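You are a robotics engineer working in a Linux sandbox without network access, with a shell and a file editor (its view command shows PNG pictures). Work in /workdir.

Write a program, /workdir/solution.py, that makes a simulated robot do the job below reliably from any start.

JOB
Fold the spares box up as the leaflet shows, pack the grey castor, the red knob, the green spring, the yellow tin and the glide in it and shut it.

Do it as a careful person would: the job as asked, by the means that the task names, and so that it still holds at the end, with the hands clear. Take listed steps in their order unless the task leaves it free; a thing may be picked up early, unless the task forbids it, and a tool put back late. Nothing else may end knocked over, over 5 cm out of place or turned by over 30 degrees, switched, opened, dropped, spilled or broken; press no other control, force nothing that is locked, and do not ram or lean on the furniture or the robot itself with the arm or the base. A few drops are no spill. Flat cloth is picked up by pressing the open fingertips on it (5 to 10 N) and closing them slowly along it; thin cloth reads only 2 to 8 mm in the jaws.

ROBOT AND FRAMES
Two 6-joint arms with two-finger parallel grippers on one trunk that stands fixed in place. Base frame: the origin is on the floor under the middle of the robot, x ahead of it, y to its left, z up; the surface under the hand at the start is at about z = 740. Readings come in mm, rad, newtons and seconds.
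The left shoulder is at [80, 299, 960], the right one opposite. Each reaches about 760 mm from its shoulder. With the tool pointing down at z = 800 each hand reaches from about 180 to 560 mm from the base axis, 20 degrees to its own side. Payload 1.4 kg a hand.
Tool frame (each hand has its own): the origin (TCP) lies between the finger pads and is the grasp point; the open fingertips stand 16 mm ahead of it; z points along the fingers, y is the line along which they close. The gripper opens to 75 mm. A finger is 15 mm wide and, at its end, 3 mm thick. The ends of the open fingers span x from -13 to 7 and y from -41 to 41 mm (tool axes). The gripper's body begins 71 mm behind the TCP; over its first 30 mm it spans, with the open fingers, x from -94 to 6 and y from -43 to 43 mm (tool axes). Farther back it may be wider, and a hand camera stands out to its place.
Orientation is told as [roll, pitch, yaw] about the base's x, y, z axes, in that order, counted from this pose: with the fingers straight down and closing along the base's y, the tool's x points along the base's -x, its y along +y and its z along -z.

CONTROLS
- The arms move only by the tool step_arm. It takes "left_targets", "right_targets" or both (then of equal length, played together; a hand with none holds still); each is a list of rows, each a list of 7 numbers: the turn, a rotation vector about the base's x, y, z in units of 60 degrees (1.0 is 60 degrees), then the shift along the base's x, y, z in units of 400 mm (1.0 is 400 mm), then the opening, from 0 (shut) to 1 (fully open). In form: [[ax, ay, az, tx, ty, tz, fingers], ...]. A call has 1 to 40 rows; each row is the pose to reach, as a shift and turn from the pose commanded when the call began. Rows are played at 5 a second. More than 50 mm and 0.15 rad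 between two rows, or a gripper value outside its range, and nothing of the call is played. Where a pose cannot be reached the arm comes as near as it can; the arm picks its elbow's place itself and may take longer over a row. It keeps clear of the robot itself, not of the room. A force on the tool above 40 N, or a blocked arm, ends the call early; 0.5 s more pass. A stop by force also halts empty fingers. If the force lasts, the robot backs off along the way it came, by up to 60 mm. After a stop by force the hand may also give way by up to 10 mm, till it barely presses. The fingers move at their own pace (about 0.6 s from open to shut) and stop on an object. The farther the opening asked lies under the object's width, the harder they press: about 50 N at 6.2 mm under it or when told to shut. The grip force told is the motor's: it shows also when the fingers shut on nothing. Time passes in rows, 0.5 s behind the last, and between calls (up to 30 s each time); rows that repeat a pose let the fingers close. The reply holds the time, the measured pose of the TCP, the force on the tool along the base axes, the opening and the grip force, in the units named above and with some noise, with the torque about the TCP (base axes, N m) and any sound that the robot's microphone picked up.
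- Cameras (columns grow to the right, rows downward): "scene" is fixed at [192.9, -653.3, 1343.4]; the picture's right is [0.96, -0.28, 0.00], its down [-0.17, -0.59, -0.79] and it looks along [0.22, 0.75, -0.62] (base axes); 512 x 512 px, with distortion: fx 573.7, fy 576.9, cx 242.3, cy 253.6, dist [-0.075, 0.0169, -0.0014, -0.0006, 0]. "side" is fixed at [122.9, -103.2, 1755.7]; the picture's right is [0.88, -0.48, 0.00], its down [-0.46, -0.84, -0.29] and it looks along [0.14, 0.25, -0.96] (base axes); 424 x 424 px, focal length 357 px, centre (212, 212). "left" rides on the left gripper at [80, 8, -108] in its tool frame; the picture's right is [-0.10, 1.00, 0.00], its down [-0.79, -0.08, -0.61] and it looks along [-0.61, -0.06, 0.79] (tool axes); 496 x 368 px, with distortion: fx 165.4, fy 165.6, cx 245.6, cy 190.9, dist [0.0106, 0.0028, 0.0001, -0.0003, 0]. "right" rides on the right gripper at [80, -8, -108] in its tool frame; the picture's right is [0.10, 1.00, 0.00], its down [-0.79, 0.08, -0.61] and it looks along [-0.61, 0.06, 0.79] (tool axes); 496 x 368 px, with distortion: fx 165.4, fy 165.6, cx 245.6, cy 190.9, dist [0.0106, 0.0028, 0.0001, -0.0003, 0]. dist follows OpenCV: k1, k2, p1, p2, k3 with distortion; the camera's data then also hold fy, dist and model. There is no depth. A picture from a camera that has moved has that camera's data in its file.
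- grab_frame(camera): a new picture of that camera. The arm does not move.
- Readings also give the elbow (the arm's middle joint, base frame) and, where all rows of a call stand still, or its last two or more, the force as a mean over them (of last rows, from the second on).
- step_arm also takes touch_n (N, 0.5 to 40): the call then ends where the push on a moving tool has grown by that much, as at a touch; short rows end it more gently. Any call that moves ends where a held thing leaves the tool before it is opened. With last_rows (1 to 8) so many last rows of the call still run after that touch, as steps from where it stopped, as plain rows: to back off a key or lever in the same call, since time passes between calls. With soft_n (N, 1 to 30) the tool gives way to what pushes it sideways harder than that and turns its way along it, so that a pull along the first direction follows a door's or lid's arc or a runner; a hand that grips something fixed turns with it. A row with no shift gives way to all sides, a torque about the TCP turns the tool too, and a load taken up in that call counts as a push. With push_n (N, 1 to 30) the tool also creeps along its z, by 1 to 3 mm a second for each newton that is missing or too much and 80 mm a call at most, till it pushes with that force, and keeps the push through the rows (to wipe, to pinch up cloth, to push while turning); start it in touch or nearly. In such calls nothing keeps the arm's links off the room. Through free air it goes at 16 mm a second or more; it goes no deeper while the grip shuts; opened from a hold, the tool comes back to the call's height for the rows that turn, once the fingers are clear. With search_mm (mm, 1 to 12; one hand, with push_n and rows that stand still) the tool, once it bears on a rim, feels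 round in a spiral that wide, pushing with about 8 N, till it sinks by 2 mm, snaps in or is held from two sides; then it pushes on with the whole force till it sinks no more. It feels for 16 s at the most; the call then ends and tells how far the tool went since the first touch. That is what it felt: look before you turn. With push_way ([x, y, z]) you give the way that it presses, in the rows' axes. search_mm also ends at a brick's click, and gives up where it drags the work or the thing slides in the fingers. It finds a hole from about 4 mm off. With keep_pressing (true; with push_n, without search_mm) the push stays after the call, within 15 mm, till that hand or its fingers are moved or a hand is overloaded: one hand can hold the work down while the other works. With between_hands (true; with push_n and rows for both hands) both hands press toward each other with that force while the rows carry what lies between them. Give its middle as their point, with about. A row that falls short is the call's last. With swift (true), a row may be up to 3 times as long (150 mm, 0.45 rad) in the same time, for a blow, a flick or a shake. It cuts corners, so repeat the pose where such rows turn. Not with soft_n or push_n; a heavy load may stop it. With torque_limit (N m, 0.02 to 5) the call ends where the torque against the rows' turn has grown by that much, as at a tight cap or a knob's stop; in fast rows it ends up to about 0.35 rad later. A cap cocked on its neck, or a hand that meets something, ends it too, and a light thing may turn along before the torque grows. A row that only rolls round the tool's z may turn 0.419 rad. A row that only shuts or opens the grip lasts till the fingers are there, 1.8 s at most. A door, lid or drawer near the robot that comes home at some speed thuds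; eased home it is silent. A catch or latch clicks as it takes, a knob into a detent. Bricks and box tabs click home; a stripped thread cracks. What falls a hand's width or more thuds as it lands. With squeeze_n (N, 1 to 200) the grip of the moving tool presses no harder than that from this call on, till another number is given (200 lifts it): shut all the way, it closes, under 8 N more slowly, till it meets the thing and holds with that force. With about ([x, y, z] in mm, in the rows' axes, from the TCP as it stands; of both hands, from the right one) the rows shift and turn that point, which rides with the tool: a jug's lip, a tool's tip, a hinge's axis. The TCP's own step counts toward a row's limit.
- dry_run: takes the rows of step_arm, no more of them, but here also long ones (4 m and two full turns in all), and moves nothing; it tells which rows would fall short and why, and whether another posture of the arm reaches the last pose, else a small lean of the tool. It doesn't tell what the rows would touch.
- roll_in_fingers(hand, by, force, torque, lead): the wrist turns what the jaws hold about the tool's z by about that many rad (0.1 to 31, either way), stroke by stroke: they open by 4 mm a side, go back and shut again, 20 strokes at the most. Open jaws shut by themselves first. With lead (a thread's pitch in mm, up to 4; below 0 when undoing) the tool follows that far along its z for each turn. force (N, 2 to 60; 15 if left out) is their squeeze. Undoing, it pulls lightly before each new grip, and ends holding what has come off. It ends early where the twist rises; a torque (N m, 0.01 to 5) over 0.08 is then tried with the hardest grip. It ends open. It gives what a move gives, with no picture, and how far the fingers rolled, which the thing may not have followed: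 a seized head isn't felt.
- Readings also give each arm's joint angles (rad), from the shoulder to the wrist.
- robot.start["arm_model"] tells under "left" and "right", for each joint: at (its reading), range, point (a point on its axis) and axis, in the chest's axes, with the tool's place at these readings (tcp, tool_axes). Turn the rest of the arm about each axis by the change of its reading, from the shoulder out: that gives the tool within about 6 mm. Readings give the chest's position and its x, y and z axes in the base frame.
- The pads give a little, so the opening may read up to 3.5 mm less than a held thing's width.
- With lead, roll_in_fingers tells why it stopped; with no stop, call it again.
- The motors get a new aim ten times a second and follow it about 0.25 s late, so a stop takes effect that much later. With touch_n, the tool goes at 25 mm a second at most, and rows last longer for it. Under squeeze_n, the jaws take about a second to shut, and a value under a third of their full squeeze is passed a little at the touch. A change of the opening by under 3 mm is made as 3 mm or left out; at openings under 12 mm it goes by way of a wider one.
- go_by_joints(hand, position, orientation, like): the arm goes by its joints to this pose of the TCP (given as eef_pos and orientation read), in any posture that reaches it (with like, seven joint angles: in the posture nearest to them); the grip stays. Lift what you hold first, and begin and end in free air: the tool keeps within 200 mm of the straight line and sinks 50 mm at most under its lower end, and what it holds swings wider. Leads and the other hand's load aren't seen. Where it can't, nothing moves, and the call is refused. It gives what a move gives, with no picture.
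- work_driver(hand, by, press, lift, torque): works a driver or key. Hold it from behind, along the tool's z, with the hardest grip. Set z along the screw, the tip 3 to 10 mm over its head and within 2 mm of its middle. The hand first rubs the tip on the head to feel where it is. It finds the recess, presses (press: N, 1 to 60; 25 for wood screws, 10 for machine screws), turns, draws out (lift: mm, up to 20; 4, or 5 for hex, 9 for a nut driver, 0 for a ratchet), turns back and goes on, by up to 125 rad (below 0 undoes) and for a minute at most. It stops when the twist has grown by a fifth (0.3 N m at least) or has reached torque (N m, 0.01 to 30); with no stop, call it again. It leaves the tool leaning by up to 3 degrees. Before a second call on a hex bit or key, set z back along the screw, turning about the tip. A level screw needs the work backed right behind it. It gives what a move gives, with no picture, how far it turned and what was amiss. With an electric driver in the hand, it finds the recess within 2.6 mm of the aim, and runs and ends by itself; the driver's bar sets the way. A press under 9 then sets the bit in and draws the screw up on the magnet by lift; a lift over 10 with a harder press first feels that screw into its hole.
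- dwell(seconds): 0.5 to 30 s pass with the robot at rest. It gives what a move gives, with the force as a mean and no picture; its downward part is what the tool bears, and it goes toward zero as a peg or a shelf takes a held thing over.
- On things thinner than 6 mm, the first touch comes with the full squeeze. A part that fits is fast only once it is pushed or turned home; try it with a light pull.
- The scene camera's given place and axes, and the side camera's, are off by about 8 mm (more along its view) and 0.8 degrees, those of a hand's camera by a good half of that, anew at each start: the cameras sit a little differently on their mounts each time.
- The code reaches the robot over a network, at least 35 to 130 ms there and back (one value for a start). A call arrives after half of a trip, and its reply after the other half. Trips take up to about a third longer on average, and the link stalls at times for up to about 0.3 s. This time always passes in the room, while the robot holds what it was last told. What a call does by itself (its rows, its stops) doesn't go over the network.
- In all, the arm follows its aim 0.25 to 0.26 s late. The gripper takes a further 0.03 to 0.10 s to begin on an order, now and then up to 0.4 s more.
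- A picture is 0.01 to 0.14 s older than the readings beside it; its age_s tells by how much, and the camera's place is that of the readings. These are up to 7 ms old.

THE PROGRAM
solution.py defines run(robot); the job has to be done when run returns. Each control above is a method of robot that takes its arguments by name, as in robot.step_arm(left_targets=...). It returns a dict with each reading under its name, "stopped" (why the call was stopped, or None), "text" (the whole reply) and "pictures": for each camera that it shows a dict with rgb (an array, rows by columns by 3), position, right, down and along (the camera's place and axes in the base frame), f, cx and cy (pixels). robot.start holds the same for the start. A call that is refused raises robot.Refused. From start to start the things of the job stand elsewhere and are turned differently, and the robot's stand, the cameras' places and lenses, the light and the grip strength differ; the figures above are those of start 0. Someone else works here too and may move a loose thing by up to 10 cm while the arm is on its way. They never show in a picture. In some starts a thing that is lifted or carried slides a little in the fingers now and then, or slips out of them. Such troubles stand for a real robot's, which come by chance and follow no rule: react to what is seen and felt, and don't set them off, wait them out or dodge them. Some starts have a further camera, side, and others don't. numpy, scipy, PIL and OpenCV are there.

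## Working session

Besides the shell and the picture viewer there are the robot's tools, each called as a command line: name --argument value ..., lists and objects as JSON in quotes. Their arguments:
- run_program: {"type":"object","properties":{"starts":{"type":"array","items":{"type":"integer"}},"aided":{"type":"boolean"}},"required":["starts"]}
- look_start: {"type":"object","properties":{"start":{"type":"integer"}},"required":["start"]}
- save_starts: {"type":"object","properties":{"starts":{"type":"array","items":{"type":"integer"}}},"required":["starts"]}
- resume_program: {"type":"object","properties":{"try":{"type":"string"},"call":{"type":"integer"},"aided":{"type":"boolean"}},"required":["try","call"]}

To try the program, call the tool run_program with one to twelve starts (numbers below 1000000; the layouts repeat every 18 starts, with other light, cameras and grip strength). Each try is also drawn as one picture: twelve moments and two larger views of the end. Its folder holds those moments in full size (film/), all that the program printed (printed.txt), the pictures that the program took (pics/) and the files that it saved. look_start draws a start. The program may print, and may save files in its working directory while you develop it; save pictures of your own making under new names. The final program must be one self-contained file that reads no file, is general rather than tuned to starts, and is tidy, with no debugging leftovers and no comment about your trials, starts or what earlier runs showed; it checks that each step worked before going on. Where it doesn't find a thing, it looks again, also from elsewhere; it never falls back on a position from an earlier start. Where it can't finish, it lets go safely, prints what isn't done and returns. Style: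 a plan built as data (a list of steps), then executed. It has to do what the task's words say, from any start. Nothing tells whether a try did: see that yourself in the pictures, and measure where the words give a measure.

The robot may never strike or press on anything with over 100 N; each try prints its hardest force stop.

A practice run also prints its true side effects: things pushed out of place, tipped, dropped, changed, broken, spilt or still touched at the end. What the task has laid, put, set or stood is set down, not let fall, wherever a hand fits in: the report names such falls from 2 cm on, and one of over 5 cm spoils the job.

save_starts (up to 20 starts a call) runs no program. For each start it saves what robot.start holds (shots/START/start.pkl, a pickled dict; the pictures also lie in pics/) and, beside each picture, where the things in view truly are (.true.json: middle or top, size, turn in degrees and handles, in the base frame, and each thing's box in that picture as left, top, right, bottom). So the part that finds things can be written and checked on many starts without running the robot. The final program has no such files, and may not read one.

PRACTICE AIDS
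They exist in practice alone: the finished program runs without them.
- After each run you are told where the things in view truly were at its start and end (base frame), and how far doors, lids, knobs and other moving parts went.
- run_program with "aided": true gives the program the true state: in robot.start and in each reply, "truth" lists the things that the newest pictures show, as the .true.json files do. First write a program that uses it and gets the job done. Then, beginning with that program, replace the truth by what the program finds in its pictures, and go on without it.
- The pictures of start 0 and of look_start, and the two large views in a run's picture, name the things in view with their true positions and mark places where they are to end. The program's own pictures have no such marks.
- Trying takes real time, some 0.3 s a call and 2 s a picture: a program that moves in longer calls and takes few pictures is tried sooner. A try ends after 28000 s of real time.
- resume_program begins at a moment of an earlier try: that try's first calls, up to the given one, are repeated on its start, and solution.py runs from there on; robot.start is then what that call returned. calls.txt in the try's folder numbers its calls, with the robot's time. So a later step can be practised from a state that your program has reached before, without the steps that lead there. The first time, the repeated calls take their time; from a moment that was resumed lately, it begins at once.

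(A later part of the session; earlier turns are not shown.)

resume_program --try "068_start69" --call 24

```text
start 69: the program ran to its end; ended at 75 s after 26 calls; force stops 0; side effects: none; picture: runs/071_start69/film.png
truly, at the start (base frame, mm): spares box middle [410.0, 18.0, 741.0], turned -3.0 degrees; grey castor middle [350.0, -250.0, 760.0], turned -85.0 degrees; spares box inside top [410.0, 20.0, 743.0], turned -3.0 degrees; red knob middle [559.0, -187.0, 756.0], turned -100.0 degrees; green spring middle [476.0, -321.0, 753.0], turned 34.0 degrees; yellow tin middle [597.0, 285.0, 751.0], turned 161.0 degrees; glide middle [469.0, 457.0, 760.0], turned -27.0 degrees; spares box left front ear middle [281.0, -77.0, 741.0], turned to -0.0 degrees (shut 90.0, open 0.0); spares box left side middle [287.0, 25.0, 741.0], turned to 0.0 degrees (shut 90.0, open 0.0); spares box wall top middle [402.0, -115.0, 741.0], turned to -0.0 degrees (shut 90.0, open 0.0); spares box front wall middle [404.0, -85.0, 741.0], turned to -0.0 degrees (shut 90.0, open 0.0); grey castor wheels middle [327.0, -252.0, 760.0], turned to -0.0 degrees (shut 0.0, open 360.0); spares box inner wall middle [401.0, -144.0, 741.0], turned to -0.0 degrees (shut 90.0, open 0.0); spares box lid flap middle [426.0, 312.0, 741.0], turned to 0.0 degrees (shut 90.0, open 0.0); spares box left back ear middle [293.0, 127.0, 741.0], turned to 0.0 degrees (shut 90.0, open 0.0); spares box left lid wing middle [309.0, 229.0, 741.0], turned to 0.0 degrees (shut 90.0, open 0.0)
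truly, at the end (base frame, mm): spares box middle [410.0, 18.0, 741.0], turned -3.0 degrees; grey castor middle [350.0, -250.0, 760.0], turned -85.0 degrees; spares box inside top [410.0, 20.0, 743.0], turned -3.0 degrees; red knob middle [559.0, -187.0, 756.0], turned -100.0 degrees; green spring middle [476.0, -321.0, 753.0], turned 34.0 degrees; yellow tin middle [597.0, 285.0, 751.0], turned 161.0 degrees; glide middle [469.0, 457.0, 760.0], turned -27.0 degrees; spares box right side middle [533.0, 11.0, 741.0], turned to 0.0 degrees (shut 90.0, open 0.0); spares box right back ear middle [538.0, 113.0, 741.0], turned to 0.0 degrees (shut 90.0, open 0.0); spares box right front ear middle [527.0, -91.0, 741.0], turned to -0.0 degrees (shut 90.0, open 0.0); spares box back wall middle [416.0, 121.0, 741.0], turned to -0.0 degrees (shut 90.0, open 0.0); spares box front wall middle [404.0, -85.0, 741.0], turned to -0.0 degrees (shut 90.0, open 0.0); spares box wall top middle [402.0, -115.0, 741.0], turned to -0.0 degrees (shut 90.0, open 0.0); spares box right lid wing middle [533.0, 216.0, 741.0], turned to 0.0 degrees (shut 90.0, open 0.0); spares box inner wall middle [401.0, -144.0, 741.0], turned to -0.0 degrees (shut 90.0, open 0.0); spares box lid middle [421.0, 219.0, 741.0], turned to 0.0 degrees (shut 90.0, open 0.0)
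truly, parts that move: spares box left front ear turns from 90 (shut) to 0 (open) degrees: -0 at the start, -0 to -0 on the way, -0 at the end; spares box left side turns from 90 (shut) to 0 (open) degrees: 0 at the start, 0 to 0 on the way, 0 at the end; spares box wall top turns from 90 (shut) to 0 (open) degrees: -0 at the start, -0 to -0 on the way, -0 at the end; spares box front wall turns from 90 (shut) to 0 (open) degrees: -0 at the start, -0 to -0 on the way, -0 at the end; grey castor wheels turns from 0 (shut) to 360 (open) degrees: -0 at the start, -0 to -0 on the way, -0 at the end; spares box inner wall turns from 90 (shut) to 0 (open) degrees: -0 at the start, -0 to -0 on the way, -0 at the end; spares box lid flap turns from 90 (shut) to 0 (open) degrees: 0 at the start, 0 to 0 on the way, 0 at the end; spares box left back ear turns from 90 (shut) to 0 (open) degrees: 0 at the start, 0 to 0 on the way, 0 at the end
, 1.55, 1.979] [-4.   1.9 -0.3]
   [0.487, 0.874, 0.0, 1.241, 0.97, 1.55, 1.979] [-3.7, 2.8, 0.6] [0.01, -0.05, -0.06]
   [0.487, 0.874, 0.0, 1.241, 0.97, 1.55, 1.979] [-3.5, 2.0, 0.2] [-0.01, -0.05, -0.04]
   fit 0.9
0.7 aim [0.496, 0.97, 1.082, 1.046, 1.543, 1.991] 
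   now [0.49, 0.955, 1.088, 1.043, 1.549, 1.982] [-2.2  1.  -0.3]
   [0.49, 0.955, 0.0, 1.089, 1.044, 1.55, 1.983] [-4.4, 2.6, -0.9] [0.0, -0.04, -0.01]
   [0.49, 0.955, 0.0, 1.087, 1.044, 1.55, 1.983] [-3.8, 3.0, -0.1] [0.02, -0.03, -0.04]
   fit 0.88
0.4 aim [0.5, 1.067, 0.897, 1.134, 1.543, 1.995] 
   now [0.494, 1.063, 0.886, 1.14, 1.55, 1.985] [-8.7  4.4 -0.2]
   [0.494, 1.059, 0.0, 0.892, 1.136, 1.55, 1.984] [-5.6, 3.5, 0.0] [0.0, -0.06, 0.0]
   [0.494, 1.059, 0.0, 0.892, 1.136, 1.55, 1.984] [-5.2, 2.9, -0.7] [0.0, -0.02, -0.07]
   fit 0.85
0.2 aim [0.503, 1.147, 0.74, 1.21, 1.543, 1.998] 
   now [0.498, 1.132, 0.763, 1.202, 1.55, 1.99] [-8.1  5.1 -0.8]
   [0.497, 1.134, 0.0, 0.754, 1.204, 1.55, 1.99] [-7.9, 4.5, -0.5] [-0.04, -0.06, -0.05]
   [0.497, 1.134, 0.0, 0.754, 1.204, 1.55, 1.99] [-7.4, 5.1, -0.9] [0.0, -0.06, -0.02]
   fit 0.86
0 aim [0.506, 1.264, 0.509, 1.323, 1.542, 2.001] 
   now [0.5, 1.249, 0.513, 1.274, 1.55, 1.991] [-10.7   5.8  -1.5]
   [0.501, 1.248, 0.0, 0.524, 1.229, 1.55, 1.991] [-11.3, 5.5, -1.6] [-0.23, -0.56, -0.03]
   [0.501, 1.248, 0.0, 0.517, 1.227, 1.55, 1.991] [-10.5, 5.7, -1.9] [-0.26, -0.51, -0.04]
   fit 0.81
0.5 aim [0.487, 1.011, 0.978, 1.092, 1.544, 1.98] 
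   now [0.492, 1.036, 0.971, 1.108, 1.55, 1.985] [10. -5. -1.]
   [0.49, 1.031, 0.0, 0.963, 1.101, 1.546, 1.984] [7.3, -4.5, 0.0] [0.05, 0.04, 0.02]
   [0.49, 1.031, 0.0, 0.963, 1.101, 1.546, 1.984] [7.7, -4.6, -0.6] [0.08, 0.06, 0.05]
   fit 0.85
time_s: 75.0
left_eef_pos: [500.2, 14.7, 810.8]
left_orientation: [-0.032, 0.04, 1.492]
left_force: [7.7, -4.6, -0.6]
left_mean force: [7.97, -4.69, -0.58]
left_ft_torque: [0.08, 0.06, 0.05]
left_width: 74.9
left_grip_force: 0.1
left_joint angles: [0.49, 1.031, 0.0, 0.963, 1.101, 1.546, 1.984]
left_elbow: [278.0, 184.1, 1094.7]
right_eef_pos: [306.1, -408.2, 944.7]
right_orientation: [-0.033, -0.065, -0.311]
right_force: [-2.3, 0.5, -1.1]
right_mean force: [-1.73, 0.94, -0.61]
right_ft_torque: [-0.04, -0.01, -0.02]
right_width: 74.9
right_grip_force: 0.0
right_joint angles: [-0.384, 0.101, 0.0, 1.85, 1.124, 1.599, -0.073]
right_elbow: [103.0, -318.0, 1223.1]
chest position: [0.2, 0.0, 960.0]
chest axes: [[1.0, 0.0, 0.0], [0.0, 1.0, 0.0], [0.0, 0.0, 1.0]]
```

```bash
cd /workdir; wc -l src/*; cat src/a_base.py src/b_arm.py
```

```text
      0 src/__pycache__
    217 src/a_base.py
    234 src/b_arm.py
    261 src/c_sight.py
    280 src/d_plan.py
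    320 src/e_find.py
    417 src/e_move.py
    350 src/f_fold.py
    178 src/g_lid.py
    228 src/h_job.py
   2485 total
"""Folds the spares box as its leaflet shows, packs the five spares and shuts it.

Lengths are mm, forces N, angles of creases degrees. The box frame has its origin on the table
under the middle of the base, x towards a side wall and y towards the lid.
"""
import copy
import functools
import itertools
import re
from dataclasses import dataclass, field, replace

import cv2
import numpy as np
from scipy.sparse.csgraph import dijkstra
from scipy.spatial.transform import Rotation

TABLE = 740.0
UP = np.array([0.0, 0.0, 1.0])
rad = np.radians


class Trouble(Exception):
    """A step did not go as planned."""


class NoRoom(Trouble):
    """No way was found for the hands to do something."""


# ---------------------------------------------------------------- geometry

def spin(axis, angle):
    """Rotation(s) about the x (0), y (1) or z (2) axis."""
    c, s = np.cos(angle), np.sin(angle)
    i, j = (axis + 1) % 3, (axis + 2) % 3
    R = np.zeros(np.shape(angle) + (3, 3))
    R[..., axis, axis] = 1
    R[..., i, i], R[..., i, j], R[..., j, i], R[..., j, j] = c, -s, s, c
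    return R


def turn(vector):
    return cv2.Rodrigues(np.array(vector, float))[0]


def rotvec(R):
    return Rotation.from_matrix(R).as_rotvec()


def vec(x, y, z):
    return np.stack(np.broadcast_arrays(x, y, z), -1).astype(float)


def times(R, v):
    v = np.asarray(v, float)
    return v @ R.T if R.ndim == 2 else (R @ v[..., None])[..., 0]


def rigid(R=np.eye(3), p=(0, 0, 0)):
    T = np.zeros(np.broadcast_shapes(R.shape[:-2], np.shape(p)[:-1]) + (4, 4))
    T[..., :3, :3], T[..., :3, 3], T[..., 3, 3] = R, p, 1
    return T


def shift(x, y, z):
    return rigid(p=vec(x, y, z))


def apply(T, points):
    return times(T[..., :3, :3], points) + T[..., :3, 3]


def inverse(T):
    R = np.swapaxes(T[..., :3, :3], -1, -2)
    return rigid(R, -times(R, T[..., :3, 3]))


def nudge(x):
    return rigid(turn(x[3:6]), x[:3])


def gap(A, B):
    """Distance and angle between two poses."""
    return np.linalg.norm(B[:3, 3] - A[:3, 3]), np.linalg.norm(rotvec(B[:3, :3] @ A[:3, :3].T))


def blend(A, B, u):
    R = turn(u * rotvec(B[:3, :3] @ A[:3, :3].T)) @ A[:3, :3]
    return rigid(R, A[:3, 3] + u * (B[:3, 3] - A[:3, 3]))


def flat_pose(x, y, yaw):
    return rigid(spin(2, yaw), vec(x, y, TABLE))


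def moved(planes, T):
    """The planes (outward normal, offset) of a convex solid after a rigid motion."""
    normals = planes[:, :3] @ T[:3, :3].T
    return np.hstack([normals, planes[:, 3:] + normals @ T[:3, 3:]])


def beyond(points, planes):
    """For each plane, how far the points lie outside it."""
    planes = planes.astype(points.dtype)
    return (planes[:, :3] @ points.reshape(-1, 3).T - planes[:, 3:]).reshape(len(planes), *points.shape[:-1])


def solid_distance(points, planes):
    return beyond(points, planes).max(0)


def capped(vector, length):
    return vector / max(np.linalg.norm(vector) / length, 1)


def grid(*axes):
    return np.array(list(itertools.product(*axes)), float)


# ---------------------------------------------------------------- the blank

HALF = 1.5   # half the thickness of the card
WALL = 53.0  # from the crease at a wall's foot to the one at its top


@dataclass
class Panel:
    """A convex piece of card; it lies `way` from its crease, which is `offset` from the origin."""
    parent: str
    way: tuple
    offset: float
    corners: np.ndarray

    def __post_init__(self):
        V = np.array(self.corners, float)
        if np.sum(V[:, 0] * np.roll(V[:, 1], -1) - V[:, 1] * np.roll(V[:, 0], -1)) < 0:
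            V = V[::-1]
        self.corners = V
        sides = np.roll(V, -1, 0) - V
        lengths = np.hypot(*sides.T)
        sides = sides / lengths[:, None]
        normals = vec(sides[:, 1], -sides[:, 0], 0)
        self.planes = np.vstack([[0, 0, 1, HALF], [0, 0, -1, HALF],
                                 np.c_[normals, np.sum(normals[:, :2] * V, 1)]])
        self.edge_points = np.array([[*(a + d * t), z, *d, 0] for a, d, n in zip(V, sides, lengths)
                                     for t in np.arange(min(5, n / 2), n - 1, 6) for z in (HALF, -HALF)])
        self.width = (V @ self.way).max() - self.offset
        self.length = np.ptp(V @ self.way[::-1])


def make_panels():
    def band(x0, y0, x1, y1):
        return [(x0, y0), (x1, y1), (-x1, y1), (-x0, y0)]

    panels = {'base': Panel('', (0, 0), 0, band(96.6, -76.5, 96.6, 76.5)),
              'front': Panel('base', (0, -1), 76.5, band(96.6, -76.5, 96.6, -129.5)),
              'top': Panel('front', (0, -1), 129.5, band(93.8, -129.5, 93.8, -136.6)),
              'inner': Panel('top', (0, -1), 136.6, band(93.8, -136.6, 90.9, -189.2)),
              'back': Panel('base', (0, 1), 76.5, band(96.6, 76.5, 96.6, 129.5)),
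              'lid': Panel('back', (0, 1), 129.5, band(92.9, 129.5, 92.9, 273.4)),
              'flap': Panel('lid', (0, 1), 272.5, band(87.2, 273.4, 75.4, 317.2))}
    tab = np.array([(36, -189.2), (36, -192.1), (68, -192.1), (68, -189.2)])
    side = np.array([(96.6, -73.3), (149.8, -73.3), (149.8, 73.3), (96.6, 73.3)])
    ear = np.array([(99.5, 73.3), (147.9, 73.3), (147.9, 113.9), (138, 133.7), (99.5, 133.7)])
    wing = np.array([(92.9, 135.5), (107, 141.3), (122, 157.7), (137, 185.3), (137, 248.7), (92.9, 266.2)])
    for s, name in ((1, 'right '), (-1, 'left ')):
        panels[name + 'tab'] = Panel('inner', (0, -1), 189.2, tab * [s, 1])
        panels[name + 'side'] = Panel('base', (s, 0), 96.6, side * [s, 1])
        panels[name + 'back ear'] = Panel(name + 'side', (0, 1), 73.3, ear * [s, 1])
        panels[name + 'front ear'] = Panel(name + 'side', (0, -1), 73.3, ear * [s, -1])
        panels[name + 'wing'] = Panel('lid', (s, 0), 92, wing * [s, 1])
    return panels


PANELS = make_panels()
CREASES = [name for name in PANELS if name != 'base' and not name.endswith('tab')]
SIDES, WINGS = ('right side', 'left side'), ('right wing', 'left wing')
FRONT_EARS, BACK_EARS = ('right front ear', 'left front ear'), ('right back ear', 'left back ear')
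EARS = BACK_EARS + FRONT_EARS
FRONT = ('front', 'top', 'inner')


def panel_frames(folds):
    """For each panel, the map from the flat blank (z = 0 in mid card) to the box frame."""
    frames = {'base': shift(0, 0, HALF)}
    for name, panel in list(PANELS.items())[1:]:
        x, y = panel.way
        hinge = vec(x, y, 0) * panel.offset
        R = turn(vec(y, -x, 0) * rad(folds.get(name, 0.0)))
        frames[name] = frames[panel.parent] @ rigid(R, hinge - R @ hinge)
    return frames


def crease_frame(name):
    """On the flat blank: origin on the panel's crease, x along the panel, z up."""
    x = vec(*PANELS[name].way, 0)
    return rigid(np.c_[x, np.cross(UP, x), UP], x * PANELS[name].offset)


def rest_after(fold):
    """The angle that a crease springs back to."""
    return max(0.0, 0.59 * (fold - 15.5), fold - 69)


def crease_moment(name, angle, rest):
    """N mm to hold a crease, which now rests at `rest`, at this angle."""
    farthest = min(max(rest, 0) / 0.59 + 15.5, max(rest, 0) + 69)
    share = np.clip((angle - rest) / (farthest - rest), 0, 1)
    ears = np.interp(angle, [130, 150], [0, 230]) if name.endswith('side') else 0  # their roots meet the walls
    share *= 0.5 if name in ('top', 'inner') else 1
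    return PANELS[name].length * (1.5 + 0.0116 * max(angle, farthest)) * share + ears


def card_distance(points, name, frame):
    """Distance of points from a panel."""
    out = np.maximum(beyond(points, moved(PANELS[name].planes, frame)), 0)
    return np.sqrt((out[0] + out[1]) ** 2 + out[2:].max(0) ** 2)
from a_base import *
# ---------------------------------------------------------------- the arms

DOWN = np.diag([-1.0, 1.0, -1.0])
LOWEST = np.array([-2.583, -1.536, 0.38, -1.536, 0.035, -2.059])
HIGHEST = np.array([3.019, 2.059, 3.054, 1.536, 3.107, 2.059])
STIFFNESS = np.array([75, 72, 75, 21, 18, 15.0])      # N m / rad of the servos
DRAG = np.array([3.5, 10, 7, 5, 6, 6]) * 1e-3         # rad by which friction makes a joint trail
FLEX = np.array([1, 1.2, 0.5, 5, 7, 3]) * 1e-3        # rad / N m that the encoders do not see
PLAY = np.array([2.6, 0.6, 0, 0, 1, 0.7]) * 1e-3      # rad of backlash
LINK_WEIGHTS = np.array([0, 1.4, 1, 0.45, 0.4, 0.75]) * 9.81
TIP = np.array([0, 0, 16.0])
OPEN = 75.0


def chain(side, q):
    """Points on the six joint axes, the axes, and the tool's pose. side: 1 left, -1 right."""
    q = np.moveaxis(q, -1, 0)
    A0 = spin(2, q[0])
    A1 = A0 @ spin(1, q[1])
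    A2 = A1 @ spin(1, q[2] - np.pi / 2)
    A3 = A2 @ spin(1, q[3] - np.pi / 2)
    A4 = A3 @ spin(0, np.pi / 2 - q[4])
    A5 = A4 @ spin(2, -q[5])
    steps = [0 * A0[..., 0] + [60, -300, 960], A0 @ [20, 0, 0], A1 @ [0, 0, 264], A2 @ [245, 0, 60],
             A3 @ [0, 0, -74], 0 * A0[..., 0], A5 @ [-44, 0, -166.3]]
    mirror = np.array([1, -side, 1])
    points = np.cumsum(np.stack(steps, -2), -2) * mirror
    axes = np.stack([A0[..., 2], A0[..., 1], A0[..., 1], A0[..., 1], -A3[..., 0], -A4[..., 2]], -2)
    R = A5 @ DOWN * np.outer(mirror, mirror)
    return points[..., :6, :], axes * mirror * -side, rigid(R, points[..., 6, :])


def joints_of(side, T):
    """Joint angles for tool pose(s); beyond its reach the elbow comes out over-stretched."""
    mirror = np.array([1, -side, 1])
    M = T[..., :3, :3] * np.outer(mirror, mirror) @ DOWN
    wrist = T[..., :3, 3] * mirror + M @ [44, 0, 166.3] - [60, -300, 960]
    q0 = np.arctan2(wrist[..., 1], wrist[..., 0])
    N = spin(2, -q0) @ M
    pitch = np.arctan2(N[..., 0, 2], N[..., 2, 2])
    out = np.hypot(wrist[..., 0], wrist[..., 1]) - 20 + 74 * np.sin(pitch)
    up = wrist[..., 2] + 74 * np.cos(pitch)
    upper, fore = 264.0, np.hypot(245, 60)
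    cosine = (out ** 2 + up ** 2 - upper ** 2 - fore ** 2) / (2 * upper * fore)
    bend = np.arccos(np.clip(cosine, -1, 1))
    q1 = np.arctan2(out, up) - np.arctan2(fore * np.sin(bend), upper + fore * np.cos(bend))
    q2 = bend + np.arctan2(60, 245) - np.maximum(cosine - 1, 0)
    return np.stack([q0, q1, q2, pitch - q1 - q2 + np.pi, np.arccos(np.clip(-N[..., 1, 2], -1, 1)),
                     -np.arctan2(N[..., 1, 0], N[..., 1, 1])], -1)


def joint_room(q):
    return np.minimum(q - LOWEST, HIGHEST - q).min(-1)


def hand(yaw, lean_x=0.0, lean_y=0.0):
    """Tool orientation: fingers down, turned by yaw, then their tips swung towards +x and +y."""
    return spin(1, -rad(lean_x)) @ spin(0, rad(lean_y)) @ spin(2, rad(yaw)) @ DOWN


def place(R, point, at=TIP):
    """The tool pose with orientation R that has the tool's point `at` at `point`."""
    return rigid(R, np.asarray(point, float) - times(R, at))


def rows_to(A, B):
    """The poses of the fewest rows that lead from one pose to another."""
    distance, angle = gap(A, B)
    n = int(max(distance / 48, angle / 0.145)) + 1
    return [blend(A, B, k / n) for k in range(1, n + 1)]


class Arm:
    """Turns true poses and wanted forces into rows for a soft arm with calibration errors.

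    The calibration holds six joint offsets, the camera's mount and the pose of the arm's foot.
    """

    def __init__(self, name, reply, calibration):
        self.name, self.side = name, 1 if name == 'left' else -1
        self.calibration = calibration
        self.heading = np.zeros(6)
        self.at, self.load, self.bulk = TIP, None, 0.0
        self.home = place(hand(15 * self.side), [290, 400 * self.side, 930])
        self.read(reply)
        self.opening, self.aim = OPEN, self.told
        self.restart()

    def read(self, reply):
        R = Rotation.from_euler('xyz', reply[self.name + '_orientation']).as_matrix() @ DOWN
        self.told = rigid(R, reply[self.name + '_eef_pos'])
        self.force = np.array(reply[self.name + '_force'], float)
        self.width = float(reply[self.name + '_width'])

    def restart(self):
        """Drop the queued rows and plan on from where the tool is."""
        self.rows, self.push, self.last_row = [], np.zeros(6), self.aim
        self.plan = self.pose()
        self.q = self.joints(self.plan)

    def foot(self, calibration):
        centre = np.array([60, 300 * self.side, 960.0])
        R = turn(calibration[15:18])
        return rigid(R, centre + calibration[12:15] - R @ centre)

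    def joints(self, T):
        return joints_of(self.side, inverse(self.foot(self.calibration)) @ T)

    def yielding(self, q, push, at):
        """What the joints give unseen under weight and push, and the torques of the push."""
        P, Z, T = chain(self.side, q)
        lever = apply(T, at)[..., None, :] - P
        torque = np.sum(np.cross(Z, lever) * push[..., None, :3] + Z * push[..., None, 3:], -1) * 1e-3
        centres = (P + P[..., [0, 2, 3, 4, 4, 5], :]) / 2
        centres[..., 5, :] += 70 * Z[..., 5, :]
        carried = np.triu(np.ones((6, 6))) * LINK_WEIGHTS
        moment = carried @ centres - P * carried.sum(1)[:, None]
        weight = (moment[..., 0] * Z[..., 1] - moment[..., 1] * Z[..., 0]) * 1e-3
        return FLEX * (weight - torque) - PLAY * np.clip(self.heading + torque / 0.3, -1, 1), torque

    def aim_joints(self, q, push, at):
        give, torque = self.yielding(q, push, at)
        return q - self.calibration[:6] - give + torque / STIFFNESS

    def softness(self, T, at=TIP):
        """The matrix of how far (mm / N) a point of the tool gives way."""
        P, Z, tool = chain(self.side, self.joints(T))
        speed = np.cross(Z, apply(tool, at)[..., None, :] - P)
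        return np.swapaxes(speed, -1, -2) @ (speed / STIFFNESS[:, None]) * 1e-3

    def firmest(self, T, at=TIP):
        """The hardest press downwards that does not take the aim so far off that the arm counts as blocked."""
        return np.minimum(19, 88 / np.linalg.norm(self.softness(T, at)[..., 2], axis=-1))

    def bent_joints(self):
        q = joints_of(self.side, self.told)
        return q + self.yielding(q, self.push, self.at)[0]

    def pose(self, calibration=None, bent=None):
        """Where the tool truly is."""
        calibration = self.calibration if calibration is None else calibration
        bent = self.bent_joints() if bent is None else bent
        return self.foot(calibration) @ chain(self.side, bent + calibration[:6])[2]

    def lag(self):
        return apply(self.plan, self.at) - apply(self.pose(), self.at)

    def force_for(self, offset):
        """The force by which the aim has to change to move the tool's point so far, rather too little than too much."""
        return np.linalg.solve(self.softness(self.plan, self.at) + 0.3 * np.eye(3), offset)

    def add(self, q, push):
        self.heading = np.clip(self.heading + 3 * (q - self.q) / DRAG, -1, 1)
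        aim = self.aim_joints(q, push, self.at) + DRAG * self.heading
        T = chain(self.side, np.clip(aim, LOWEST - 0.025, HIGHEST + 0.025))[2]
        self.rows += [(row, self.opening) for row in rows_to(self.last_row, T)]
        self.last_row, self.q = T, q

    def go(self, T, push=(), opening=None, at=None, step=30.0):
        """Queue a straight move of the tool's point `at`, ending with this force and torque there."""
        push = np.r_[push, np.zeros(6 - len(push))]
        self.opening = self.opening if opening is None else opening
        self.at = self.at if at is None else at
        point = rigid(p=self.at)
        distance, angle = gap(self.plan @ point, T @ point)
        n = int(max(distance / step, angle / 0.12, np.linalg.norm((push - self.push)[:3]) / 4.5)) + 1
        for u in np.arange(1, n + 1) / n:
            pose = blend(self.plan @ point, T @ point, u) @ inverse(point)
            self.add(self.joints(pose), self.push + u * (push - self.push))
        self.plan, self.push = T, push
        return self

    def swing(self, path):
        """Queue a free move through these joint angles."""
        self.push = np.zeros(6)
        for q in path:
            self.add(q, self.push)
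        self.plan = self.foot(self.calibration) @ chain(self.side, self.q)[2]
        return self

    def wait(self, rows=1, opening=None):
        self.opening = self.opening if opening is None else opening
        self.rows += [(self.last_row, self.opening)] * rows
        return self

    def targets(self):
        return [[*rotvec(T[:3, :3] @ self.aim[:3, :3].T) / rad(60), *(T[:3, 3] - self.aim[:3, 3]) / 400, opening / OPEN]
                for T, opening in self.rows[:40]]

    def played(self, count, short=(0, 0)):
        """Take rows off the queue, the last of which fell short by this distance and angle."""
        before, last = [self.aim, *[T for T, _ in self.rows]][count - 1:count + 1]
        self.aim = blend(last, before, min(1, np.max(np.divide(short, np.maximum(gap(before, last), (1, 0.02))))))
        self.rows = self.rows[count:]

    def rise(self, height):
        return self.go(self.plan).go(shift(0, 0, height) @ self.plan)


def beads(a, b, n):
    return np.linspace(a, b, n)


def finger_beads():
    """Spheres (x, y, z, radius) that fill one shut finger, from its tip up."""
    rows = []
    for depth, n in ((2, 2), (11, 3), (23, 4), (38, 5), (56, 5), (74, 5)):
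        taper = np.interp(np.linspace(0, 1, n), [0, 0.35, 1], [0.3 if depth > 30 else 0.12, 0.28, 0.12])
        radius = (3.5 + depth * taper) / 2
        x = np.linspace(7 - radius[0], -8 - 1.08 * depth + radius[-1], n)
        rows.append(np.c_[x, radius, np.full(n, 16 - depth), radius])
    return np.vstack(rows)


FINGER = finger_beads()
BODY = np.vstack([beads((-10, -29, -86, 23), (-76, -26, -86, 23), 3), beads((-10, 29, -86, 23), (-76, 26, -86, 23), 3),
                  beads((-44, 0, -115, 33), (-44, 0, -175, 33), 3), beads((10, 0, -125, 14), (86, 0, -116, 20), 4)])
TIP_BEADS = np.flatnonzero(np.tile(FINGER[:, 2] > 0, 2))
PAD_BEADS = np.flatnonzero(np.tile(FINGER[:, 2] > -45, 2))
RADII = np.r_[FINGER[:, 3], FINGER[:, 3], BODY[:, 3], [36] * 2, [38] * 5, [42, 48, 52], [50, 46, 44, 44]]


def arm_beads(side, q, opening):
    """Centres of the spheres (RADII) that fill fingers, hand, wrist and arm."""
    P, Z, T = chain(side, q)
    finger = FINGER[:, :3] + vec(0, np.asarray(opening)[..., None] / 2, 0)
    tool = np.concatenate([finger, finger * [1, -1, 1], np.broadcast_to(BODY[:, :3], finger.shape[:-2] + (len(BODY), 3))], -2)
    shoulder, elbow, fore, wrist = (P[..., k:k + 1, :] for k in (1, 2, 3, 4))
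    forward = Z[..., 4:5, :] * side
    return np.concatenate([tool @ np.swapaxes(T[..., :3, :3], -1, -2) + T[..., None, :3, 3],
                           wrist + forward * [[45], [70]], wrist + (fore - wrist) * [[0.55], [1]],
                           fore + (elbow - fore) * np.linspace(0.15, 1, 6)[:, None],
                           elbow + (shoulder - elbow) * np.linspace(0.18, 0.72, 4)[:, None]], -2)wc: src/__pycache__: Is a directory
```

```bash
cd /workdir; cat src/d_plan.py
```

```text
from c_sight import *
# ---------------------------------------------------------------- choosing and making moves

SHELF = np.array([[1, 0, 0, 172], [0, 1, 0, 425], [0, -1, 0, 425], [0, 0, 1, 853], [0, 0, -1, -795.0]])
UNLIMITED = 200
SHORT_ROW = re.compile(r'(left|right) hand out of reach[^:]*: row (\d+)(?:.*?short by ([\d.]+) mm and ([\d.]+) rad)?')


@dataclass
class Move:
    """A waypoint of a stroke. Pose, push and point hold one entry for each option of the stroke."""
    pose: np.ndarray
    opening: float = 0.0
    force: np.ndarray = (0.0, 0.0, 0.0)
    torque: np.ndarray = (0.0, 0.0, 0.0)
    at: np.ndarray = (0.0, 0.0, 16.0)
    folds: dict = field(default_factory=dict)   # creases that the stroke has bent by then
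    touches: tuple = ()                         # panels or spares that the pads may touch
    box: np.ndarray = None                      # where the stroke has dragged the box by then
    grip: float = 0.0                           # how far under `opening` the jaws are asked to go
    step: float = 30.0
    pause: int = 0
    cost: np.ndarray = 0.0                      # how little each option is liked

    def push(self):
        return np.concatenate(np.broadcast_arrays(self.force, self.torque), -1).astype(float)


@dataclass
class Stroke:
    """The ways to do one thing: rows of options, and an arm's moves for such rows."""
    options: np.ndarray
    moves: callable
    mismatch: callable = None  # of a hold: how badly each row suits the working hand's option


def penalty(margin):
    return np.where(margin > 0, np.exp(-np.maximum(margin, 0)), np.inf)


def arm_gap(one, many):
    """Least distance of one arm's beads from each set of the other's."""
    one, many = (np.float32(points - [350, 0, 850]) for points in (one, many))
    square = (many * many).sum(-1)[..., None] + (one * one).sum(-1) - 2 * many @ one.T
    return (np.sqrt(np.maximum(square, 0)) - np.float32(RADII[:, None] + RADII)).min((1, 2))


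class Hands:
    """Both arms, what is known of the table, and moves that keep clear of it."""

    def __init__(self, robot):
        self.robot, self.belief = robot, Belief()
        self.arms = [Arm(name, robot.start, self.belief.x[Belief.ARM[name]]) for name in ('left', 'right')]
        self.gains = {arm: white_balance(robot.start['pictures'][arm.name]) for arm in self.arms}
        self.spares, self.packed, self.obstacles, self.clicks = {}, [], [], 0
        self.sights = {arm: Lens(robot.start['pictures'][arm.name], 1, arm) for arm in self.arms}
        for arm, lens in self.sights.items():
            lens.pose = arm.plan @ MOUNT[arm.name]
            lens.hide(self.shapes(arm, arm.q, 0)[0], RADII, SHELF)

    def other(self, arm):
        return self.arms[arm is self.arms[0]]

    def call(self, control, **arguments):
        return getattr(self.robot, control)(**arguments)

    def play(self, **options):
        """Play the queued rows of both arms together, and go on past harmless hitches."""
        hitches = 0
        while any(arm.rows for arm in self.arms):
            trouble, harm = self.play_some(options)
            hitches += harm
            if hitches >= 1:
                for arm in self.arms:
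                    arm.restart()
                raise Trouble(f'a move was cut short: {trouble}')

    def play_some(self, options):
        """One call of step_arm; returns what cut it short, if anything did, and how bad that is, from 0 to 1."""
        busy = [arm for arm in self.arms if arm.rows]
        for arm in busy:
            arm.rows[:1] = [(T, arm.rows[0][1]) for T in rows_to(arm.aim, arm.rows[0][0])]
        count = max(len(arm.rows) for arm in busy)
        try:
            reply = self.call('step_arm', **{arm.name + '_targets': arm.wait(count - len(arm.rows)).targets() for arm in busy},
                              **options)
        except self.robot.Refused as refusal:
            return refusal, 1
        self.clicks += reply['text'].count('click')
        stop, shorts = reply['stopped'] or '', SHORT_ROW.findall(reply['text'])
        last = min(count, 40, *map(int, re.findall(r'in row (\d+)', stop)), *[int(short[1]) for short in shorts])
        shorts = {name: (float(mm or 30), float(angle or 0.1)) for name, _, mm, angle in shorts}
        for arm in self.arms:
            arm.read(reply)
            if stop:
                arm.aim, arm.rows = arm.told, arm.wait(1).rows[last - 1 if arm in busy else 0:]
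            elif arm in busy:
                arm.played(last, shorts.get(arm.name, (0, 0)))
        if stop:
            return stop, 0.25 if 'left the tool' in stop and not any(arm.load for arm in self.arms) else 1
        return 'out of reach', sum(0.05 + mm / 100 + angle for mm, angle in shorts.values())

    def level(self):
        """Let the arm with fewer queued rows wait for the other."""
        for arm in self.arms:
            arm.wait(max(len(self.other(arm).rows) - len(arm.rows), 0))

    def picture(self, arm):
        lens = Lens(self.call('grab_frame', camera=arm.name)['pictures'][arm.name], self.gains[arm], arm)
        arm.told = lens.pose @ inverse(MOUNT[arm.name])
        lens.bent = arm.bent_joints()
        if arm.width > OPEN - 1:
            self.belief.see_fingertips(lens)
        lens.pose = self.belief.camera(lens, self.belief.x)
        bodies = [self.shapes(each, each.joints(each.pose()), each.width)[0] for each in self.arms]
        lens.hide(np.vstack(bodies), np.tile(RADII, 2), SHELF + [0, 0, 0, 10])
        return lens

    def adopt(self, lenses, share, belief, poses, least=0.45):
        """Take over a fit if it found enough of the card's outline; says whether it did."""
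        if share >= least:
            self.belief = belief
            for lens, pose in zip(lenses, poses):
                lens.pose = pose
            for arm in self.arms:
                arm.calibration = belief.x[Belief.ARM[arm.name]]
        return share >= least

    def fit(self, lenses):
        return self.adopt(lenses, *self.belief.fitted(lenses))

    def look(self, arm):
        """Correct the belief by a picture; only an outline that is nowhere near it is a trouble."""
        lens = self.picture(arm)
        fit = self.belief.fitted([lens])
        if not self.adopt([lens], *fit) and fit[0] < 0.3:
            raise Trouble('the box is not where it was')

    def shapes(self, arm, q, opening, push=np.zeros(6), at=TIP):
        """Beads of the arm as it stands, beads as its controller sees it, and the room left to its joints."""
        aim = arm.aim_joints(q, push, at)
        real = apply(arm.foot(arm.calibration), arm_beads(arm.side, q, opening))
        return real, arm_beads(arm.side, aim, opening), joint_room(aim)

    def margins(self, shapes, folds={}, touches=(), box=None, bulk=0.0):
        """Clearances, each in units of what is comfortable; `bulk` is how far a load stands out from the fingertips."""
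        real, aimed, room = shapes
        tips, pads = np.zeros((2, len(RADII)), np.float32)
        tips[TIP_BEADS] = pads[PAD_BEADS] = 999
        radii = RADII + bulk * (tips > 0)
        card, things = np.full((2,) + real.shape[:-1], 999, np.float32)
        local = np.float32(apply(inverse(self.belief.box() if box is None else box), real))
        for name, frame in panel_frames(self.belief.folds() | folds).items():
            card = np.minimum(card, card_distance(local, name, frame) + pads * (name in touches))
        for name, spare in self.spares.items():
            if spare.pose is not None:
                things = np.minimum(things, spare.distance(real) + pads * (name in touches))
        for planes in self.obstacles:
            things = np.minimum(things, (solid_distance(real, planes) - RADII - 6) / 2 + RADII)
        clearances = [(card - 1, 5), (things - 1, 5), (real[..., 2] - TABLE + tips * (bulk == 0), 3),
                      (np.minimum(solid_distance(real, SHELF), solid_distance(aimed, SHELF)) - 2, 5)]
        return np.stack([room / 0.06] + [(d - radii).min(-1) / unit for d, unit in clearances], -1)

    def rate(self, arm, moves):
        """The options of a stroke that can be made: their numbers, their costs and their beads at each move."""
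        count = max(len(move.pose) for move in moves)
        joints = [np.broadcast_to(arm.joints(move.pose), (count, 6)) for move in moves]
        keep = np.flatnonzero(joint_room(np.array(joints)).min(0) > -0.05)
        cost, shapes = np.zeros((len(keep), 5)), []
        for move, q in zip(moves, joints):
            if not len(keep):
                break
            push, at = np.broadcast_to(move.push(), (count, 6)), np.broadcast_to(move.at, (count, 3))
            shape = self.shapes(arm, q[keep], move.opening, push[keep], at[keep])
            cost = np.maximum(cost, penalty(self.margins(shape, move.folds, move.touches, move.box)))
            good = np.isfinite(cost).all(1)
            keep, cost, shapes = keep[good], cost[good], [s[:, good] for s in shapes + [np.array(shape[:2])]]
        return keep, cost.sum(1) + np.broadcast_to(sum(move.cost for move in moves), count)[keep], np.array(shapes)

    def present(self, arm):
        return self.shapes(arm, arm.q, arm.width, arm.push, arm.at)

    def choose(self, stroke, hold=None, arms=None):
        """The least cost of a stroke, its arm and option, and the other arm's option for holding meanwhile."""
        best, choice = np.inf, None
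        for arm in arms or self.arms:
            moves = stroke.moves(arm, stroke.options)
            keep, cost, shapes = self.rate(arm, moves)
            if not len(keep):
                continue
            if hold is None:
                if arms and self.other(arm).push.any():
                    beside = self.present(self.other(arm))
                    cost += penalty((np.min([arm_gap(beside[k], shape[k]) for shape in shapes for k in (0, 1)], 0) - 5) / 8)
                if cost.min() < best:
                    best, choice = cost.min(), (arm, stroke.options[keep[cost.argmin()]], None)
                continue
            holding = hold.moves(self.other(arm), hold.options)
            holding += [replace(holding[-1], folds=move.folds, cost=0) for move in moves if move.folds]
            held, held_cost, held_shapes = self.rate(self.other(arm), holding)
            for i in np.argsort(cost)[:200 * bool(len(held))]:
                total = cost[i] + held_cost + hold.mismatch(hold.options[held], stroke.options[keep[i]])
                crowding = np.zeros(len(held))
                for shape in shapes[::-1, :, i]:
                    for k in (0, 1):
                        j = np.flatnonzero(total + crowding < best)
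                        crowding[j] = np.maximum(crowding[j], penalty((arm_gap(shape[k], held_shapes[-1, k, j]) - 5) / 8))
                j = np.argmin(total + crowding)
                if total[j] + crowding[j] < best:
                    best, choice = total[j] + crowding[j], (arm, stroke.options[keep[i]], hold.options[held[j]])
        return best, choice

    def clearances(self, arm, q, opening):
        """The margins of an arm in free air, and last its margin from the other arm."""
        other = self.other(arm)
        beside, shapes = self.present(other), self.shapes(arm, q, opening)
        apart = np.minimum(arm_gap(beside[0], shapes[0]), arm_gap(beside[1], shapes[1]))
        return np.c_[self.margins(shapes, bulk=arm.bulk), (apart - (5 if other.push.any() else 25)) / 8]

    def route(self, arm, goal, opening):
        """The legs, in joint angles, of a free way to a pose, or None; the opening changes after the first leg."""
        margins = functools.partial(self.clearances, arm)

        def toll(q, room):
            height = chain(arm.side, q)[2][:, 2, 3] - TABLE
            return 0.1 + np.exp(-np.clip(room / 3, -2, None)).sum(1) + height / 500 * (arm.load is not None)

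        start, end = arm.joints(np.array([arm.plan, goal]))
        first, last = margins(start[None], arm.width)[0], margins(end[None], opening)[0]
        allowed = np.minimum(0, np.minimum(first, np.r_[last[:-1], 0]) - 0.3)
        spread = grid((230, 330, 450), np.array([0, 130, 260, 400]) * arm.side, (830, 900, 970))
        vias = [[arm.home], *[place(T[:3, :3], spread) for T in (arm.plan, goal)],
                *[shift([0, 0, 0, -60], np.array([0, 0, 80, 0]) * arm.side, [45, 110, 30, 30]) @ T for T in (arm.plan, goal)]]
        vias = np.vstack([(start + end) / 2, arm.joints(np.vstack(vias))])
        nodes = np.vstack([start, end, vias[(margins(vias, opening) >= allowed).all(1)]])
        rows = np.ceil(np.max(abs(nodes[:, None] - nodes) / [0.06, 0.07, 0.09, 0.11, 0.11, 0.13], -1) + 1e-6)
        tolls = toll(nodes, margins(nodes, opening))
        cost, legs = rows * np.minimum(tolls[:, None], tolls) + 0.2, {}
        cost[0, 1] = np.inf
        while True:
            before, way = dijkstra(cost, indices=0, return_predecessors=True)[1], [1]
            if before[1] < 0:
                return None
            while way[0]:
                way.insert(0, before[way[0]])
            if all(leg in legs for leg in zip(way, way[1:])):
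                return [legs[leg] for leg in zip(way, way[1:])]
            for i, j in zip(way, way[1:]):
                if (i, j) not in legs:
                    legs[i, j] = q = np.linspace(nodes[i], nodes[j], int(rows[i, j]) + 1)[1:]
                    room = margins(q, opening if i else arm.width)
                    cost[i, j] = toll(q, room).sum() + 0.2 if (room >= allowed).all() else np.inf

    def travel(self, arm, goal, opening=None, ask=True):
        """Queue a move through free air; the other arm makes way if it has to."""
        opening, other = arm.opening if opening is None else opening, self.other(arm)
        legs = self.route(arm, goal, opening)
        if legs is None and ask and not other.push.any():
            self.travel(other, other.home, ask=False)
            self.play()
            legs = self.route(arm, goal, opening)
        if legs is None:
            raise Trouble(f'no free way for the {arm.name} arm')
        arm.swing(legs[0])
        arm.opening = opening
        return arm.swing(np.vstack(legs[1:]))

    def park(self, arm):
        if gap(arm.plan, arm.home)[0] > 25:
            self.travel(arm, arm.home)
            self.play()

    def follow(self, arm, moves, holder=None):
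        """Queue a stroke; the hand that holds the work leans against its sideways push."""
        for move in moves:
            arm.go(move.pose, move.push(), max(move.opening - move.grip, 0), np.array(move.at), move.step)
            arm.wait(move.pause)
            if holder:
                holder.wait(max(0, len(arm.rows) - len(holder.rows) - 1))
                holder.go(holder.plan, np.r_[-0.45 * move.push()[:2], holder.push[2]])
```

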